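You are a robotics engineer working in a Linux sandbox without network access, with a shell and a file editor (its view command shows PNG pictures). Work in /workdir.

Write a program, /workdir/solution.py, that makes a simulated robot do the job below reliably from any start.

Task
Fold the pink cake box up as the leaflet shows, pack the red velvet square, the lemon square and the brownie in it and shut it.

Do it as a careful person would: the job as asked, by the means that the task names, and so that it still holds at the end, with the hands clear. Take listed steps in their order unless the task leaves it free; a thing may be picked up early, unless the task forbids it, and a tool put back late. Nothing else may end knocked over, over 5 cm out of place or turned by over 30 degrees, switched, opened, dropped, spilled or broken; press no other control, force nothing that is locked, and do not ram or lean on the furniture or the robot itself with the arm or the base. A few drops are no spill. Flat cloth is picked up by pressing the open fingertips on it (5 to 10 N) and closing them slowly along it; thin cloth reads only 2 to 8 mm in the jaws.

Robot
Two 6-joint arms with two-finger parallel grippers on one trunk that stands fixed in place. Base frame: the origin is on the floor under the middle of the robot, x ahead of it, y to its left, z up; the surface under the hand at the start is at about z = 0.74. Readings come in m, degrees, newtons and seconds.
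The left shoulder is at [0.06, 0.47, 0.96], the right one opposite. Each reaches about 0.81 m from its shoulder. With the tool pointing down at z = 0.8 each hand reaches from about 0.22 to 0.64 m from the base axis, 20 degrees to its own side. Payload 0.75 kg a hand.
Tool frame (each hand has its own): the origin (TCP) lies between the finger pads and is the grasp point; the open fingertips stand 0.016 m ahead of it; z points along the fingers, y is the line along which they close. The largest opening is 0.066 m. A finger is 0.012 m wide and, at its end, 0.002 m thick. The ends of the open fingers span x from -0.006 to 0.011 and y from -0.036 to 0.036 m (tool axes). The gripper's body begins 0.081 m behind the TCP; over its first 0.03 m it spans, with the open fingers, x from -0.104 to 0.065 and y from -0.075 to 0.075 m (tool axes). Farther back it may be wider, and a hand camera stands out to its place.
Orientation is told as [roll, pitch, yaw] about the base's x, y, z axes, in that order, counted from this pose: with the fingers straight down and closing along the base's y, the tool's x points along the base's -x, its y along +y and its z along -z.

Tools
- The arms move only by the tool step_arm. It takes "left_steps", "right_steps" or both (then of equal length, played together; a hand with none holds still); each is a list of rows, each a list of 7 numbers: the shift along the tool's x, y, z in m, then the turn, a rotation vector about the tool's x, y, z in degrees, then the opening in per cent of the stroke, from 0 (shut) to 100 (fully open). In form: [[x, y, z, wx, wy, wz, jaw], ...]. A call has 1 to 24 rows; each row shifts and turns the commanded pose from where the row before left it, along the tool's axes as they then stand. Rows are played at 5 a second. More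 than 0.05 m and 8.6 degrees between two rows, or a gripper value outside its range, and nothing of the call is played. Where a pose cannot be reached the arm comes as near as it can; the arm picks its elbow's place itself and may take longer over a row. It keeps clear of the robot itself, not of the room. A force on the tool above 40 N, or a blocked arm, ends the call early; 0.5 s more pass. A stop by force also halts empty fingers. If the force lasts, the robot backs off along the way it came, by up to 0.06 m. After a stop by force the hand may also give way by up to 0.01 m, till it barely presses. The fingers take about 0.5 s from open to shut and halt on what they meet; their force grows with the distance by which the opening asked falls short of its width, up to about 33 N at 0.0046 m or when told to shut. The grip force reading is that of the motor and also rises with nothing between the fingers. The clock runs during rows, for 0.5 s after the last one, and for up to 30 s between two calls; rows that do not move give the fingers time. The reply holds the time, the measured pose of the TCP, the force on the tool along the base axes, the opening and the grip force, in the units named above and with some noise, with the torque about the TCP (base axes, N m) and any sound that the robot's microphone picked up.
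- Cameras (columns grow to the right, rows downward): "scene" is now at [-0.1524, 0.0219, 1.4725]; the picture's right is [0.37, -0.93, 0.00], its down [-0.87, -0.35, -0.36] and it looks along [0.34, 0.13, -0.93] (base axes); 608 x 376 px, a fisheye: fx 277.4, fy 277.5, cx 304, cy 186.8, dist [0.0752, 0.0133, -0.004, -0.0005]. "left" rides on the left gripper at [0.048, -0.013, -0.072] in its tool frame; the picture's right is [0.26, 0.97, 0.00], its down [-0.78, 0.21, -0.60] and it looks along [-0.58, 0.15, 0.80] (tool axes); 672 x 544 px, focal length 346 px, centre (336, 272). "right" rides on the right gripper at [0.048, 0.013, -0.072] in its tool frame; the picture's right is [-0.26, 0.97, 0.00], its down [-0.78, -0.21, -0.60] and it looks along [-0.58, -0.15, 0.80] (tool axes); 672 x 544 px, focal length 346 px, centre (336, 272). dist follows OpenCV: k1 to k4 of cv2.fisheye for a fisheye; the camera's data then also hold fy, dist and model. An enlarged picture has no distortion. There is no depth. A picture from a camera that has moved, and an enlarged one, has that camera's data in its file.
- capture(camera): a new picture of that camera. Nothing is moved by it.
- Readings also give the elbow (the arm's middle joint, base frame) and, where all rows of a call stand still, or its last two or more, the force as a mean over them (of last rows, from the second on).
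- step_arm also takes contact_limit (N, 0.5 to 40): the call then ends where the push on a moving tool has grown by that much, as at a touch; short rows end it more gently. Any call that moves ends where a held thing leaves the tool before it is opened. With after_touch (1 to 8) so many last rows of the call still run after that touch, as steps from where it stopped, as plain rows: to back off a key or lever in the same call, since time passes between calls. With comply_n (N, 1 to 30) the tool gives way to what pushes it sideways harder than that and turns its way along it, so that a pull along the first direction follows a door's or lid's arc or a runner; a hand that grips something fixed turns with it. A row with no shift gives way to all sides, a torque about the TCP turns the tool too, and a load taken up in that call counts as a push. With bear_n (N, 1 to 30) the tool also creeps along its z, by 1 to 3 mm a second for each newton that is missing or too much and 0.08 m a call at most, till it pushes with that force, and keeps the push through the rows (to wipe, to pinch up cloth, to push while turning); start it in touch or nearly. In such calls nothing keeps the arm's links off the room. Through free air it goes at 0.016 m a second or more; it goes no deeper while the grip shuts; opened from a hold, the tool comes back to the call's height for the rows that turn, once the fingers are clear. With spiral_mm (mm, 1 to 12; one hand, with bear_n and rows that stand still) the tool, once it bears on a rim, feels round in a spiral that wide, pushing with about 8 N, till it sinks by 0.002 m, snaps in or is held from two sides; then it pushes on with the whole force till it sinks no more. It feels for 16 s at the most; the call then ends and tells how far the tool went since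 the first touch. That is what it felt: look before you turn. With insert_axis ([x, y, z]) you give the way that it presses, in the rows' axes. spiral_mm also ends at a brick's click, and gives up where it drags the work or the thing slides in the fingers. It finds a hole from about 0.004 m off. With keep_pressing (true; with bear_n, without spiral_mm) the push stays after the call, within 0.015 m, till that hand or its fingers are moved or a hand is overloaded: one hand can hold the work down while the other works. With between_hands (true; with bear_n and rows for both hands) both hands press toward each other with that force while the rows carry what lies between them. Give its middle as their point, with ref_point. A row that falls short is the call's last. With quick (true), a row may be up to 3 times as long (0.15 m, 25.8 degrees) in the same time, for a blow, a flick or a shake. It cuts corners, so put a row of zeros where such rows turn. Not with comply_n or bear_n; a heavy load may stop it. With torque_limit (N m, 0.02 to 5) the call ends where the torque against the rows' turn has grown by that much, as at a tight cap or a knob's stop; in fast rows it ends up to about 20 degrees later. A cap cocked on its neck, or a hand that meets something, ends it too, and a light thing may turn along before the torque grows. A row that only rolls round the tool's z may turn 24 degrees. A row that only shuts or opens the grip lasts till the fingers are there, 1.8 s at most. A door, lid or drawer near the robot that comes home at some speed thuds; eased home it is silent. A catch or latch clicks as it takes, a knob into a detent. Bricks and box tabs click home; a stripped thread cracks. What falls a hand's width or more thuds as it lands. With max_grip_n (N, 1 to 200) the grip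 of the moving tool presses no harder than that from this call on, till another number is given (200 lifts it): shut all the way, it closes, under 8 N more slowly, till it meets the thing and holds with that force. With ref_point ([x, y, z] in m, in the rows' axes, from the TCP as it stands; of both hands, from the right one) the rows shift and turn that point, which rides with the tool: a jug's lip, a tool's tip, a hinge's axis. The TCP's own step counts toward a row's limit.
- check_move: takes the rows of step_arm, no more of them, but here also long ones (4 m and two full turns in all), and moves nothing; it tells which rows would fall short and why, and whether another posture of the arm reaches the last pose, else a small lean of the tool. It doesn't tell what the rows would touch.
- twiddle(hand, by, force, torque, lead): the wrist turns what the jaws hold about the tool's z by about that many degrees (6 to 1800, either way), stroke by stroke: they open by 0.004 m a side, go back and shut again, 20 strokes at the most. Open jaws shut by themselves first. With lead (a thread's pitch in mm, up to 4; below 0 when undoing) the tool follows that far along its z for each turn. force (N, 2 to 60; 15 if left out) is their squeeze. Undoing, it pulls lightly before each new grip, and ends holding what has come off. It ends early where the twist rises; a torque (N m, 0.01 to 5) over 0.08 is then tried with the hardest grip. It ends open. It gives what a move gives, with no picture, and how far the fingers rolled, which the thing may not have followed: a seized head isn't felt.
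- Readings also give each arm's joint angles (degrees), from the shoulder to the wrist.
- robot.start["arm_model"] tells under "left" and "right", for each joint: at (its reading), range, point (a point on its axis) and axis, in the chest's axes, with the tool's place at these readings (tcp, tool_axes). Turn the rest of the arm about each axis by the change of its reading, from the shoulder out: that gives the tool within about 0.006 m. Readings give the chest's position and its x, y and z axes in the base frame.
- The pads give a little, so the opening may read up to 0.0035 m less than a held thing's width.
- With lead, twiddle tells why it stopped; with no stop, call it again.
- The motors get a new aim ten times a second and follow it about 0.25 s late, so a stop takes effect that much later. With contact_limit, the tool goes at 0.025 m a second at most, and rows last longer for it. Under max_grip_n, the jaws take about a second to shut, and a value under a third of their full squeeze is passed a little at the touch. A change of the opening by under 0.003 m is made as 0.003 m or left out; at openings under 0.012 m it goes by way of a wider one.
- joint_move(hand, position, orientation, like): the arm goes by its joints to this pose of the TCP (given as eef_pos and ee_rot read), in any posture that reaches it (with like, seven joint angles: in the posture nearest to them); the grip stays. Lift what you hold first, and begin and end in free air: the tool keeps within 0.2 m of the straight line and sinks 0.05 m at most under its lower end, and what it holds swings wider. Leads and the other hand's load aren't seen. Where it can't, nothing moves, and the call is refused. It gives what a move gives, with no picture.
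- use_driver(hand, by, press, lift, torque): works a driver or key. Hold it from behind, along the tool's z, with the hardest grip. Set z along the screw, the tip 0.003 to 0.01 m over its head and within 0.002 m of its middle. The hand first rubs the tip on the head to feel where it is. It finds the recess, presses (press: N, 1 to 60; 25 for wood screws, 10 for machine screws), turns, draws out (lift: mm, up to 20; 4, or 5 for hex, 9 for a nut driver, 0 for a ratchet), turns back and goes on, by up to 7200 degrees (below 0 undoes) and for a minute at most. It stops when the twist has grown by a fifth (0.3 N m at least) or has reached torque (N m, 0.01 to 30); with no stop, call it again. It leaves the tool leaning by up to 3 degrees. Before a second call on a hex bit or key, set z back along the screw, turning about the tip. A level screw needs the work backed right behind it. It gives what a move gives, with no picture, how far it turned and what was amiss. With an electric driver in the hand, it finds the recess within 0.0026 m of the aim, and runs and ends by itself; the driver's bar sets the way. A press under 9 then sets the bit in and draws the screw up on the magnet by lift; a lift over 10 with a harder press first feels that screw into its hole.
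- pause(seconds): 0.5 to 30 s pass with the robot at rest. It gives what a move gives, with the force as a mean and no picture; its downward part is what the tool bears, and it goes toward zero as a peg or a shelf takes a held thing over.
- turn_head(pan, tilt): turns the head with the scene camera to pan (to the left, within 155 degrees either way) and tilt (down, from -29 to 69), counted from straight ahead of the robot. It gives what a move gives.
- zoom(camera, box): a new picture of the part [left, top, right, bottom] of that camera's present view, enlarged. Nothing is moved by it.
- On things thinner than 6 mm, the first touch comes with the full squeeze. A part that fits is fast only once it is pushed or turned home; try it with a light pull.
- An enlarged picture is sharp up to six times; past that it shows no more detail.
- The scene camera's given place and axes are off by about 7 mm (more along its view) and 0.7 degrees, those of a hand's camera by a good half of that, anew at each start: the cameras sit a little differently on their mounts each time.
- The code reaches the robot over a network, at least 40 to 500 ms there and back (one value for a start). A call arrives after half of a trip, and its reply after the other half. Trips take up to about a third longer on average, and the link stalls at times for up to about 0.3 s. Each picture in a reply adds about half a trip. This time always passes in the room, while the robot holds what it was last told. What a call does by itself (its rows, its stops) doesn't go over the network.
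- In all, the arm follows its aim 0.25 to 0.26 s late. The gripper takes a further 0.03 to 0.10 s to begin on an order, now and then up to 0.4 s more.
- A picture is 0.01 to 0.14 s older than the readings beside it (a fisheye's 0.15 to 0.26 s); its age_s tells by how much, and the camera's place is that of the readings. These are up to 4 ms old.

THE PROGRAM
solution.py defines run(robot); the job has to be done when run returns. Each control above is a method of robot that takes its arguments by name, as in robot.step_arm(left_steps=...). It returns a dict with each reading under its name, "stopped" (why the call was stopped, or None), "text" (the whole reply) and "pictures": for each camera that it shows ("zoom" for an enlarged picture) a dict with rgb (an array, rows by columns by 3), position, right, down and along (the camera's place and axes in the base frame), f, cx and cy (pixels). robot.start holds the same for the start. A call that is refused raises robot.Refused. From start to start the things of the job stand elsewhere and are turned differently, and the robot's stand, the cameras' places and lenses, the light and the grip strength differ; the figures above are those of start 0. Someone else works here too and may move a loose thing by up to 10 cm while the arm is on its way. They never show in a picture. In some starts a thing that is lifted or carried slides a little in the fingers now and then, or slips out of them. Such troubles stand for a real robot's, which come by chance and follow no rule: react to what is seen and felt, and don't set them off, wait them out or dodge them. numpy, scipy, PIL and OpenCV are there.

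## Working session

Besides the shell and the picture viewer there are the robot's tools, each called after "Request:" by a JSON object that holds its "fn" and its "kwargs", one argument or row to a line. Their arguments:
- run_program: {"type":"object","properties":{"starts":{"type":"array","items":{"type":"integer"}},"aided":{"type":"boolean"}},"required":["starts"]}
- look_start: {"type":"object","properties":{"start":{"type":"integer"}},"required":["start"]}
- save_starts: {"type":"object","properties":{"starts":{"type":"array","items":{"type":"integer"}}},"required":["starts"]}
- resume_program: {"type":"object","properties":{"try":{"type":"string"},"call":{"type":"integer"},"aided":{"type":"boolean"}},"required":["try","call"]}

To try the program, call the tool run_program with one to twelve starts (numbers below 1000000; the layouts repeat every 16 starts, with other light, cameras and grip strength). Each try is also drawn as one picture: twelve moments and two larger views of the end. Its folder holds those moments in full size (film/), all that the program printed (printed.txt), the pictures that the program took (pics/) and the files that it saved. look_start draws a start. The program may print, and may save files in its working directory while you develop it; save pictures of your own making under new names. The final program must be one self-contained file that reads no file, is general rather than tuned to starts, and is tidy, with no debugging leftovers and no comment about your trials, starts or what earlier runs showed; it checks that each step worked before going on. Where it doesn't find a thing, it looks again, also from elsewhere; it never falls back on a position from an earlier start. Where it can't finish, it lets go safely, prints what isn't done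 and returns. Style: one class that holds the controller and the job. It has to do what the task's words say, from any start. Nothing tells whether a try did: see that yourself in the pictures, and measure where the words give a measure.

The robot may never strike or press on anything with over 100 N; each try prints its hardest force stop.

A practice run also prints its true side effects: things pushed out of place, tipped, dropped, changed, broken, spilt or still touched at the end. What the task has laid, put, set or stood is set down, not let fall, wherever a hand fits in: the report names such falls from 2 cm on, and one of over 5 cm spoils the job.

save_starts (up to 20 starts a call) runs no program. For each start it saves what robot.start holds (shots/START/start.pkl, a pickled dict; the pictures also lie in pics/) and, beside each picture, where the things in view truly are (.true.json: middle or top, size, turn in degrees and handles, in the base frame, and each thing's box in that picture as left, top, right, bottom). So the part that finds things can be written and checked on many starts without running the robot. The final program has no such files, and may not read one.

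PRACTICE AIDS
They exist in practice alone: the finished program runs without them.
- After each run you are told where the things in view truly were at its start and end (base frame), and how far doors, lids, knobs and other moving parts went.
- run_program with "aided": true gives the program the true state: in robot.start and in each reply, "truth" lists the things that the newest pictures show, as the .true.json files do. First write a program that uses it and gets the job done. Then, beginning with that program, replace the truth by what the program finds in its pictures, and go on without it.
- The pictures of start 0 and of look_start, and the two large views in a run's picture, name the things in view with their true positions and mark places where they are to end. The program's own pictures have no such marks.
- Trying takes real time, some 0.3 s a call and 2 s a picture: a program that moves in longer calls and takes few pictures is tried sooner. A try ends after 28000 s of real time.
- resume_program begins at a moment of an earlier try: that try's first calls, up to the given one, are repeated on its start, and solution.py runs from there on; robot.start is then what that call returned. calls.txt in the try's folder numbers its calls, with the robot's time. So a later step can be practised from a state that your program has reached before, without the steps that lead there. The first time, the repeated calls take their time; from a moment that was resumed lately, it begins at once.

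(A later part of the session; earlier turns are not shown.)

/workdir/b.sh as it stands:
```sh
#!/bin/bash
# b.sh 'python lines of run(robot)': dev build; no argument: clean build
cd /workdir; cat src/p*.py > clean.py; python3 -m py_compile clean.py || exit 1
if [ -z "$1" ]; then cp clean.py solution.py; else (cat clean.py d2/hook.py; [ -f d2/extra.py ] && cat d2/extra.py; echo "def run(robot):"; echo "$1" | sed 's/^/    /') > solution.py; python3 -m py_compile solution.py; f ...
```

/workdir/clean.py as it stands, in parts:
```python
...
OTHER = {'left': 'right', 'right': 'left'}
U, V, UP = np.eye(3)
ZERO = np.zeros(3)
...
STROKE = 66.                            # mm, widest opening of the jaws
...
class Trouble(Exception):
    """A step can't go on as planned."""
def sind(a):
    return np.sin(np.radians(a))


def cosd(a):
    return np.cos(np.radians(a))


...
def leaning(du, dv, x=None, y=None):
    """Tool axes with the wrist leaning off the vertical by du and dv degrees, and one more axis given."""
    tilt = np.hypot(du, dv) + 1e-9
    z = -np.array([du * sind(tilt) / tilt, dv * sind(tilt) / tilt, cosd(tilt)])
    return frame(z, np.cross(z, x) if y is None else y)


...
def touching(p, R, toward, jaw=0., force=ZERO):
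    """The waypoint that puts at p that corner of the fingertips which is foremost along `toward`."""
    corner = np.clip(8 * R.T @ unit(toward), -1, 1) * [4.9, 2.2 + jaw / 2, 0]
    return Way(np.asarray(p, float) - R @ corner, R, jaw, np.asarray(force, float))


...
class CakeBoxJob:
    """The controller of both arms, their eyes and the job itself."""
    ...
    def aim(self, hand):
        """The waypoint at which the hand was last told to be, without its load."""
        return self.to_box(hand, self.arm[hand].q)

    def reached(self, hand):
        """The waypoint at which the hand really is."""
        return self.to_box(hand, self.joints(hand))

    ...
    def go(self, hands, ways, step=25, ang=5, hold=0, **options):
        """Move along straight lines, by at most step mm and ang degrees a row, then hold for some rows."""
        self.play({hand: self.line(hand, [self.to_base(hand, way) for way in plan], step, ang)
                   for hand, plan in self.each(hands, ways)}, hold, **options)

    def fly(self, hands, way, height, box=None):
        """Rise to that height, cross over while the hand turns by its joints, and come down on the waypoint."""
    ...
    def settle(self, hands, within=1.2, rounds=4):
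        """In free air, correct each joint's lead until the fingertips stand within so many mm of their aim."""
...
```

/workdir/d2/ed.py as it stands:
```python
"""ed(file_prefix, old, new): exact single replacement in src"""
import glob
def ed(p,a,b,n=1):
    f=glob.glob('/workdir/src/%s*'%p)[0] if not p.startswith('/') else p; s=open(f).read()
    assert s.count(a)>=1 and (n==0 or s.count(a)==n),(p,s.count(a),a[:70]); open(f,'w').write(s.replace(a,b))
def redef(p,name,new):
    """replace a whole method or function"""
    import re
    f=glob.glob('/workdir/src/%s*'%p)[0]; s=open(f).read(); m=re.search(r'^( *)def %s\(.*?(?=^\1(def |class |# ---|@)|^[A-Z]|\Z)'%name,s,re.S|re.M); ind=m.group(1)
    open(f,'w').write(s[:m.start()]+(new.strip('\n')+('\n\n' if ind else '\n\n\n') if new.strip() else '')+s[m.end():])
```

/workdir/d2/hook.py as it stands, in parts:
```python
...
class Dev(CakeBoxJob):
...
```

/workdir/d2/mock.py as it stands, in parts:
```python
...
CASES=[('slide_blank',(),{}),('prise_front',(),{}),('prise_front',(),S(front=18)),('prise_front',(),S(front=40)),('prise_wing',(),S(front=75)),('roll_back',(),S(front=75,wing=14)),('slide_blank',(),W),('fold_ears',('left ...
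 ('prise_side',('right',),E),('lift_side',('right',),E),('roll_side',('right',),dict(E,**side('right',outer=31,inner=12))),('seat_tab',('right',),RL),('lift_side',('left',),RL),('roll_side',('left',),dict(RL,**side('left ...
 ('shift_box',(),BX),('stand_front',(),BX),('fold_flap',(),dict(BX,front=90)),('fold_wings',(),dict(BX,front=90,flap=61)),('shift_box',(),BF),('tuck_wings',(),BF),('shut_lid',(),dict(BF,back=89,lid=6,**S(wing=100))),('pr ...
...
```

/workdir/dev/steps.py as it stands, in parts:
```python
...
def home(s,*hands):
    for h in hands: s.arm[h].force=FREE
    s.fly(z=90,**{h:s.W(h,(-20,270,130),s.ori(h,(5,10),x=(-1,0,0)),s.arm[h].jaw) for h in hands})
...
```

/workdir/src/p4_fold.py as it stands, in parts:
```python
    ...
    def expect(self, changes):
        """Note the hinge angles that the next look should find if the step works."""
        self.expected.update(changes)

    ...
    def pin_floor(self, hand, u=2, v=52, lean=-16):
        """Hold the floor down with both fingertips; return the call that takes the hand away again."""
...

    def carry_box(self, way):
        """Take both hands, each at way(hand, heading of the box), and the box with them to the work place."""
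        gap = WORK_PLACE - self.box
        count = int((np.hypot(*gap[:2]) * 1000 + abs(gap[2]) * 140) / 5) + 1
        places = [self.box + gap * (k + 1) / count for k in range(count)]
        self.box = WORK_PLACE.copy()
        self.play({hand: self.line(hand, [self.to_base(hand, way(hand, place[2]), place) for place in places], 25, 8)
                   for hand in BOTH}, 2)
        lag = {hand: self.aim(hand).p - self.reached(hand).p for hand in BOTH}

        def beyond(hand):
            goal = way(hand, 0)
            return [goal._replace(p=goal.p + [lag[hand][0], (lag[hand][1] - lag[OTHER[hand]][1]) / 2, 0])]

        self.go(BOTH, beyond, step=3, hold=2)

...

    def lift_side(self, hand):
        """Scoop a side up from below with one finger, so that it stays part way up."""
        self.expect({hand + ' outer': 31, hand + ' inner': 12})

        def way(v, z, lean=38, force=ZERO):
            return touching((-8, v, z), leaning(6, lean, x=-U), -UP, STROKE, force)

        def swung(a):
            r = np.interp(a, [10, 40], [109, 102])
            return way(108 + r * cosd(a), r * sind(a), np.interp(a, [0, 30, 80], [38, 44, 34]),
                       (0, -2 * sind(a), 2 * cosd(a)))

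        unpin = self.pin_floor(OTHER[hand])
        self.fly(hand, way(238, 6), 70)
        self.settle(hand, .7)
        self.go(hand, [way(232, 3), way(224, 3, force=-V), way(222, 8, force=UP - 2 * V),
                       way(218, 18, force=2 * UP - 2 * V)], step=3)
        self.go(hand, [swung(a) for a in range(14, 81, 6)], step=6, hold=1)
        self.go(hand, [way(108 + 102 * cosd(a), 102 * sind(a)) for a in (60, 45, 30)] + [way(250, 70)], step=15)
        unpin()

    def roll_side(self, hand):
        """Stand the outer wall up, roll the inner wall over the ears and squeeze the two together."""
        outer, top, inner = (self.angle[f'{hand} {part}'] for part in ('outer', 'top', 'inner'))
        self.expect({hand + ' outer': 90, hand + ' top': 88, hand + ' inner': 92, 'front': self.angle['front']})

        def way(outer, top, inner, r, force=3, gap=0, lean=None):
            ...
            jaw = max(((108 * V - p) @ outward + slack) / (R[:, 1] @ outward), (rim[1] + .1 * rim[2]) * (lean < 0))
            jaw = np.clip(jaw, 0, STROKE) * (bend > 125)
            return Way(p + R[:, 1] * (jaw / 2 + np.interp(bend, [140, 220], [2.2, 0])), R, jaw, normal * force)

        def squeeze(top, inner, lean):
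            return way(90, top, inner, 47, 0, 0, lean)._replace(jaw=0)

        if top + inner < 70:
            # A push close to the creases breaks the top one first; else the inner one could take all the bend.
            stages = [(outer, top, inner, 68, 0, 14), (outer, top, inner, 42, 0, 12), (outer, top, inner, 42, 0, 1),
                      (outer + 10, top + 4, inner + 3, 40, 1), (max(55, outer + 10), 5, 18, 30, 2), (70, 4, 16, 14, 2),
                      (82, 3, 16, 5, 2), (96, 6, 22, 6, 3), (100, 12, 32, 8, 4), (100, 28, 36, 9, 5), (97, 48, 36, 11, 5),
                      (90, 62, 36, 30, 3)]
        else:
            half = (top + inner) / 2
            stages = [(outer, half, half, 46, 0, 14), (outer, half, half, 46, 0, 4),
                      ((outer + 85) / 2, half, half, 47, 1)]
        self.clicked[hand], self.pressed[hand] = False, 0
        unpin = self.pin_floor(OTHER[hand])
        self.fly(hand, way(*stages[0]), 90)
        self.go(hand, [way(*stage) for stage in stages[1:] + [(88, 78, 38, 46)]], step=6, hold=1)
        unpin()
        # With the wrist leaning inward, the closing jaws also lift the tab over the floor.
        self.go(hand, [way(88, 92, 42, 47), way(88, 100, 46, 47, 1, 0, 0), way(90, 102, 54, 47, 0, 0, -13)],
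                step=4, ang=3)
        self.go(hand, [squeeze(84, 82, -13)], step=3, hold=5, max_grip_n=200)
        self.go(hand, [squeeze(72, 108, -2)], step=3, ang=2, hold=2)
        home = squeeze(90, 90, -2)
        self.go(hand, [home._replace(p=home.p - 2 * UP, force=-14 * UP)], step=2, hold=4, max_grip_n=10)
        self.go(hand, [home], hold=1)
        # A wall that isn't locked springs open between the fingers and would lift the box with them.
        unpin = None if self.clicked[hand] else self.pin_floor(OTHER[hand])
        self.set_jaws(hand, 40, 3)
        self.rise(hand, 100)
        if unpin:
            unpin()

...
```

Request:
{"fn": "resume_program", "kwargs": {
  "try": "092_start12",
  "call": 369,
  "aided": true
}}

```text
start 12: the program ran to its end; ended at 912 s after 50 calls; force stops 0; side effects: none; picture: runs/097_start12/film.png
truly, at the start (base frame, m): pink cake box middle [0.322, -0.063, 0.741], turned -51.0 degrees; red velvet square middle [0.284, 0.225, 0.755], turned 105.0 degrees; pink cake box inside top [0.326, -0.061, 0.743], turned -51.0 degrees; lemon square middle [0.474, 0.258, 0.754], turned -20.0 degrees; brownie middle [0.246, -0.279, 0.752], turned -2.0 degrees; pink cake box right front ear middle [0.345, -0.204, 0.741], turned to -0.0 degrees (shut 90.0, open 0.0); pink cake box front wall middle [0.266, -0.109, 0.741], turned to -0.0 degrees (shut 90.0, open 0.0); pink cake box right outer wall middle [0.409, -0.17, 0.741], turned to -0.0 degrees (shut 90.0, open 0.0); pink cake box left back ear middle [0.299, 0.078, 0.741], turned to 0.0 degrees (shut 90.0, open 0.0); pink cake box left outer wall middle [0.236, 0.043, 0.741], turned to -0.0 degrees (shut 90.0, open 0.0); pink cake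 box left wall top middle [0.215, 0.068, 0.741], turned to -0.0 degrees (shut 90.0, open 0.0); pink cake box right wall top middle [0.43, -0.195, 0.741], turned to -0.0 degrees (shut 90.0, open 0.0); pink cake box left inner wall middle [0.195, 0.093, 0.741], turned to -0.0 degrees (shut 90.0, open 0.0); pink cake box left lid wing middle [0.359, 0.119, 0.741], turned to 0.0 degrees (shut 90.0, open 0.0); pink cake box right back ear middle [0.456, -0.114, 0.741], turned to 0.0 degrees (shut 90.0, open 0.0); pink cake box back wall middle [0.379, -0.017, 0.741], turned to -0.0 degrees (shut 90.0, open 0.0)
truly, at the end (base frame, m): pink cake box middle [0.369, -0.005, 0.741], turned -91.0 degrees; red velvet square middle [0.6, 0.227, 0.755], turned 96.0 degrees; pink cake box inside top [0.373, -0.005, 0.743], turned -91.0 degrees; lemon square middle [0.541, 0.26, 0.754], turned 6.0 degrees; brownie middle [0.33, -0.339, 0.752], turned -5.0 degrees; push pop lid middle [0.38, 0.423, 0.754], turned -90.0 degrees; butter cube middle [0.265, -0.483, 0.757], turned -85.0 degrees; creaming paddle middle [0.395, -0.51, 0.786], turned 0.0 degrees; push pop lid middle [0.47, 0.423, 0.754], turned -90.0 degrees; swirl-topped sponge middle [0.387, 0.522, 0.766], turned -90.0 degrees; butter plate middle [0.265, -0.51, 0.744], turned -90.0 degrees; butter cube middle [0.265, -0.537, 0.757], turned -94.0 degrees; flat-topped sponge middle [0.463, 0.522, 0.761], turned -90.0 degrees; sponge board middle [0.425, 0.56, 0.744], turned -90.0 degrees; flat-topped sponge middle [0.387, 0.598, 0.761], turned -90.0 degrees; pink cake box right lid wing middle [0.444, -0.123, 0.836], turned to 23.3 degrees (shut 90.0, open 0.0)
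truly, parts that move: pink cake box right front ear turns from 90 (shut) to 0 (open) degrees: -0 at the start, -0 to 88.7 on the way, 88.7 at the end; pink cake box front wall turns from 90 (shut) to 0 (open) degrees: -0 at the start, -0 to 57.3 on the way, 57.3 at the end; pink cake box right outer wall turns from 90 (shut) to 0 (open) degrees: -0 at the start, -0 to 89 on the way, 89 at the end; pink cake box left back ear turns from 90 (shut) to 0 (open) degrees: 0 at the start, 0 to 106.1 on the way, 88.8 at the end; pink cake box left outer wall turns from 90 (shut) to 0 (open) degrees: -0 at the start, -0 to 96.6 on the way, 89 at the end; pink cake box left wall top turns from 90 (shut) to 0 (open) degrees: -0 at the start, -0 to 104.5 on the way, 83.5 at the end; pink cake box right wall top turns from 90 (shut) to 0 (open) degrees: -0 at the start, -0 to 85.5 on the way, 85.5 at the end; pink cake box left inner wall turns from 90 (shut) to 0 (open) degrees: -0 at the start, -0 to 116 on the way, 95.8 at the end
   L929.0  | Ri94 Rt86 Rw23 Lfe73 Lo31 | d-1,1,1 t0 r1,-2,4 F-8,-12,4 o26
   L931.0  | | d-1,1,1 t0 r-3,2,-3 F-4,-12,20 o26
   L1165.0  | Li21 | d-1,1,1 t0 l-2,1,1 F-8,4,4 o0 r-3,2,-3 F-2,-8,21 o26
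   L1165.1  | | d-1,1,1 t0 l-2,1,0 F-2,1,-7 o0 r-3,2,-3 F-2,-7,21 o26
   L1165.2  | Li24 Lt3 Lo42 | d-1,1,1 t0 l-2,-1,1 F0,0,-9 o0 r-3,2,-3 F-2,-7,21 o26
   L1165.3  | Li27 Lt5 Lo54 Lbe70 | d-1,1,1 t0 l-2,-3,4 F-8,7,2 o0 r-3,2,-3 F-1,-6,23 o26
   L1165.4  | Lo68 Lbe78 Lfe75 | d-1,1,1 t0 l-3,-4,3 F-8,7,4 o0 r-3,2,-3 F-1,-6,21 o26
   L1165.5  | Lo80 Lbe85 Lfe83 | d-1,1,1 t0 l-5,-2,2 F-7,8,4 o0 r-3,2,-3 F-1,-5,21 o26
   L1165.6  | Li26 Lo95 Lbe101 Lfe98 | d-1,1,1 t0 l-4,-2,1 F-8,8,3 o0 r-3,2,-3 F-2,-6,21 o26
   L1165.7  | Lt11 Li38 Lo96 Lbe106 Lfe102 | d-1,1,1 t0 l-4,-3,3 F-5,7,6 o19 r-3,2,-3 F0,-4,21 o26
   L1165.8  | Lt19 Li48 | d-1,1,1 t0 l-4,0,1 F-2,2,7 o23 r-3,2,-3 F0,-4,21 o26
   L1165.9  | Lt56 Li54 Lo89 Lbe89 Lfe88 | d-1,1,1 t0 l-4,5,-4 F8,-6,-1 o22 r-3,2,-3 F-1,-4,22 o26
   L1165.10  | Lt59 Li47 Lo92 Lbe95 Lfe94 | d-1,1,1 t0 l-2,5,-3 F-7,7,5 o44 r-3,2,-3 F-1,-4,22 o26
   L1165.11  | Lt74 Li51 Lo90 Lbe89 Lfe89 | d-1,1,1 t0 l-1,5,-5 F-6,9,4 o54 r-3,2,-3 F0,-5,22 o26
   L932.0  | | d-1,1,1 t0 l-1,5,-5 F-1,3,3 o54 r-1,-2,2 F8,9,-4 o26
   L1168.0  | | d-1,3,1 t1 l0,1,2 F-5,13,2 o36 r-1,-1,2 F6,7,-4 o26
   L1170.0  | Li113 | d-2,-5,0 t1 l1,-1,5 F4,-11,-2 o13 r-1,-1,2 F5,7,-3 o26
   L1171.0  | Li116 | d-3,-3,0 t0 l-1,-4,6 F5,-11,0 o8 r-1,-1,2 F5,5,-5 o26
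   L1173.0  <click> | Li97 | d-2,0,2 t0 l-6,0,-4 F6,-8,15 o9 r-1,-1,3 F5,4,-4 o26
   L1174.0  | | d0,4,1 t2 l-3,3,-3 F4,-6,-8 o9 r-1,0,3 F3,5,-3 o26
   L625.0  | | d-1,4,1 t0 l-2,3,-2 F6,-9,-6 o40 r-1,0,3 F3,4,-2 o26
   L632.0  | Lt84 | d-1,4,1 t0 l-1,2,-4 F1,0,-8 o40 r-1,0,3 F3,3,-4 o26
#419 roll_side l | lid-5? Lbe76? Lo90? Lt94? Li89? | 5,-3,-2 ERR[ 2.5 -1.1 -0.5] 
NOT DONE: dev limit 
end #419 sim 911s real 84s cpu 2s
```

```bash
cd /workdir && python3 - <<'EOF'
exec(open('d2/ed.py').read())
ed('p4','''            # A push close to the creases breaks the top one first; else the inner one could take all the bend.
''','''            # A push close to the creases, against the ears' spring, breaks the top one; else the inner takes all.
''')
ed('p4','''(82, 3, 16, 5, 2), (96, 6, 22, 6, 3), (100, 12, 32, 8, 4), (100, 28, 36, 9, 5), (97, 48, 36, 11, 5),
                      (90, 62, 36, 30, 3)]''','''(82, 3, 16, 4, 2), (97, 6, 22, 4, 3), (102, 12, 32, 6, 4), (102, 28, 36, 7, 5),
                      (98, 48, 36, 10, 5), (90, 62, 36, 30, 3)]''')
ed('p4','''        self.go(hand, [home._replace(p=home.p - 2 * UP, force=-14 * UP)], step=2, hold=4, max_grip_n=10)
        self.go(hand, [home], hold=1)
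''','''        for grip, force in ((10, 14), (17, 22), (24, 28)):
            self.go(hand, [home._replace(p=home.p - 2 * UP, force=-force * UP)], step=2, hold=4, max_grip_n=grip)
            if self.clicked[hand]:
                break
        self.go(hand, [home], hold=1)
''')
redef('p4','lift_side','''
    def lift_side(self, hand):
        """Scoop a side up from below with one finger, so that it stays part way up."""
        self.expect({hand + ' outer': 29, hand + ' inner': 12})

        def way(v, z, lean=38, force=ZERO):
            return touching((-20, v, z), leaning(3, lean, x=-U), -UP, STROKE, force)

        def swung(a):
            r = np.interp(a, [10, 40], [109, 102])
            return way(108 + r * cosd(a), r * sind(a), np.interp(a, [0, 30, 80], [38, 44, 34]),
                       (0, -2 * sind(a), 2 * cosd(a)))

        unpin = self.pin_floor(OTHER[hand])
        self.fly(hand, way(238, 6), 70)
        table = self.feel_table(hand)
        self.go(hand, [way(235, table + 2)], step=3)
        self.settle(hand, .7)
        self.go(hand, [way(230, table + 2), way(224, table + 2.5, force=-V), way(222, table + 8, force=UP - 2 * V),
                       way(218, 18, force=2 * UP - 2 * V)], step=3, hold=1)
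        if self.reached(hand).p[1] > self.aim(hand).p[1] + 4:
            raise Trouble('the finger did not get under the side wall')
        self.go(hand, [swung(a) for a in range(14, 75, 6)], step=6, hold=1)
        self.go(hand, [way(108 + 102 * cosd(a), 102 * sind(a)) for a in (60, 45, 30)] + [way(250, 70)], step=15)
        unpin()
''')
ed('p4','''    def carry_box(self, way):''','''    def feel_table(self, hand):
        """Touch the table from 6 mm above it; return by how much it is higher than reckoned."""
        self.settle(hand, 2)
        here = self.aim(hand)
        self.go(hand, [here._replace(p=here.p - 9 * UP, force=-2 * UP)], step=2, hold=2)
        height = self.reached(hand).p[2] - here.p[2] + 6
        self.go(hand, [here._replace(p=here.p + height * UP)], step=3)
        return height

    def carry_box(self, way):''')
EOF
cat > d2/extra.py <<'EOF'
def feel_table(s,hand):
    h=CakeBoxJob.feel_table(s,hand); s.robot.note+=' table%.1f'%h; return h
Dev.feel_table=feel_table
EOF
python3 d2/mock.py lift_side roll_side; ./b.sh "s=begin(robot,'092_start12/337'); s.limit=3; s.watch('lift_side',1,at=(0,170,40),half=44); play(s,'lock_sides')"
```

```text
   roll_side:1192 hands 2
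   roll_side:1193 hands 4
   roll_side:1194 hands 3
   roll_side:1196 hands 4
   roll_side:1192 hands 2
   roll_side:1193 hands 4
   roll_side:1194 hands 3
   roll_side:1196 hands 4
rows 792
```

Request:
{"fn": "resume_program", "kwargs": {
  "try": "092_start12",
  "call": 337,
  "aided": true
}}

```text
start 12: the program ran to its end; ended at 881 s after 57 calls; force stops 0; side effects: none; picture: runs/098_start12/film.png
truly, at the start (base frame, m): pink cake box middle [0.322, -0.063, 0.741], turned -51.0 degrees; red velvet square middle [0.284, 0.225, 0.755], turned 105.0 degrees; pink cake box inside top [0.326, -0.061, 0.743], turned -51.0 degrees; lemon square middle [0.474, 0.258, 0.754], turned -20.0 degrees; brownie middle [0.246, -0.279, 0.752], turned -2.0 degrees; pink cake box right front ear middle [0.345, -0.204, 0.741], turned to -0.0 degrees (shut 90.0, open 0.0); pink cake box front wall middle [0.266, -0.109, 0.741], turned to -0.0 degrees (shut 90.0, open 0.0); pink cake box right outer wall middle [0.409, -0.17, 0.741], turned to -0.0 degrees (shut 90.0, open 0.0); pink cake box left back ear middle [0.299, 0.078, 0.741], turned to 0.0 degrees (shut 90.0, open 0.0); pink cake box left outer wall middle [0.236, 0.043, 0.741], turned to -0.0 degrees (shut 90.0, open 0.0); pink cake box left wall top middle [0.215, 0.068, 0.741], turned to -0.0 degrees (shut 90.0, open 0.0); pink cake box right wall top middle [0.43, -0.195, 0.741], turned to -0.0 degrees (shut 90.0, open 0.0); pink cake box left inner wall middle [0.195, 0.093, 0.741], turned to -0.0 degrees (shut 90.0, open 0.0); pink cake box left lid wing middle [0.359, 0.119, 0.741], turned to 0.0 degrees (shut 90.0, open 0.0); pink cake box right back ear middle [0.456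, -0.114, 0.741], turned to 0.0 degrees (shut 90.0, open 0.0); pink cake box back wall middle [0.379, -0.017, 0.741], turned to -0.0 degrees (shut 90.0, open 0.0)
truly, at the end (base frame, m): pink cake box middle [0.36, -0.001, 0.741], turned -90.0 degrees; red velvet square middle [0.6, 0.227, 0.755], turned 96.0 degrees; pink cake box inside top [0.364, -0.001, 0.743], turned -90.0 degrees; lemon square middle [0.541, 0.26, 0.754], turned 6.0 degrees; brownie middle [0.33, -0.339, 0.752], turned -5.0 degrees; push pop lid middle [0.38, 0.423, 0.754], turned -90.0 degrees; butter cube middle [0.265, -0.483, 0.757], turned -85.0 degrees; creaming paddle middle [0.395, -0.51, 0.786], turned 0.0 degrees; push pop lid middle [0.47, 0.423, 0.754], turned -90.0 degrees; swirl-topped sponge middle [0.387, 0.522, 0.766], turned -90.0 degrees; butter plate middle [0.265, -0.51, 0.744], turned -90.0 degrees; butter cube middle [0.265, -0.537, 0.757], turned -94.0 degrees; flat-topped sponge middle [0.463, 0.522, 0.761], turned -90.0 degrees; sponge board middle [0.425, 0.56, 0.744], turned -90.0 degrees; flat-topped sponge middle [0.387, 0.598, 0.761], turned -90.0 degrees; pink cake box right lid wing middle [0.437, -0.117, 0.836], turned to 23.3 degrees (shut 90.0, open 0.0)
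truly, parts that move: pink cake box right front ear turns from 90 (shut) to 0 (open) degrees: -0 at the start, -0 to 89.3 on the way, 89.3 at the end; pink cake box front wall turns from 90 (shut) to 0 (open) degrees: -0 at the start, -0 to 91.3 on the way, 90.8 at the end; pink cake box right outer wall turns from 90 (shut) to 0 (open) degrees: -0 at the start, -0 to 89 on the way, 89 at the end; pink cake box left back ear turns from 90 (shut) to 0 (open) degrees: 0 at the start, 0 to 90.2 on the way, 89.1 at the end; pink cake box left outer wall turns from 90 (shut) to 0 (open) degrees: -0 at the start, -0 to 90.6 on the way, 89.5 at the end; pink cake box left wall top turns from 90 (shut) to 0 (open) degrees: -0 at the start, -1.5 to 106.6 on the way, 84.9 at the end; pink cake box right wall top turns from 90 (shut) to 0 (open) degrees: -0 at the start, -0 to 85.5 on the way, 85.5 at the end; pink cake box left inner wall turns from 90 (shut) to 0 (open) degrees: -0 at the start, -0 to 115 on the way, 94.4 at the end
   L929.0  | Ri94 Rt86 Rw23 Lfe70 | d0,0,0 t0 r0,-3,5 F-7,-11,3 o26
   L931.0  | | d0,0,0 t0 r-2,2,-3 F-4,-11,20 o26
   L938.0  | | d0,0,0 t0 l0,0,2 F-11,5,17 o65 r-2,2,-3 F-2,-6,21 o26
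   L940.0  | | d0,0,0 t0 l-1,2,-2 F9,-3,-8 o66 r-2,2,-3 F-4,-7,23 o26
   L1133.0  table-1.3 | | d0,0,0 t0 l0,2,0 F-6,4,6 o66 r-2,2,-3 F-2,-6,23 o26
   L1135.0  | Li16 Lt5 Lo8 | d0,0,0 t0 l0,-6,4 F-1,2,-8 o66 r-2,2,-3 F-1,-4,23 o26
   L1139.0  | Li20 Lt8 Lfe74 Lo67 Lbe78 | d0,0,0 t0 l-1,-4,4 F-7,7,1 o66 r-2,2,-3 F-2,-4,22 o26
   L1140.0  | Li11 Lt1 Lo31 Lbe68 | d0,0,0 t0 l3,0,1 F10,-4,-6 o66 r-2,2,-3 F-1,-4,22 o26
   L932.0  | | d0,0,1 t0 l2,1,1 F7,-3,-7 o66 r0,-2,2 F7,10,-3 o26
#366 lift_side l | Lo30? Li16(11) | 2,-4,-1 ERR[ 1.2  0.  -1. ] 
#384 roll_side l <click> | Lbe76? Lo90? Lt93? Li90? Rbe82? | 3,0,-1 ERR[ 1.7 -1.2 -0.8] 
#394 stand_front | F91? | -5,2,-1 ERR[ 1.4 -0.6 -0.8] 
NOT DONE: dev limit 
end #394 sim 880s real 125s cpu 4s
```

```bash
cd /workdir
./b.sh "global QUIET; QUIET=True; s=begin(robot); play(s)"
```

```text
(no output)
```

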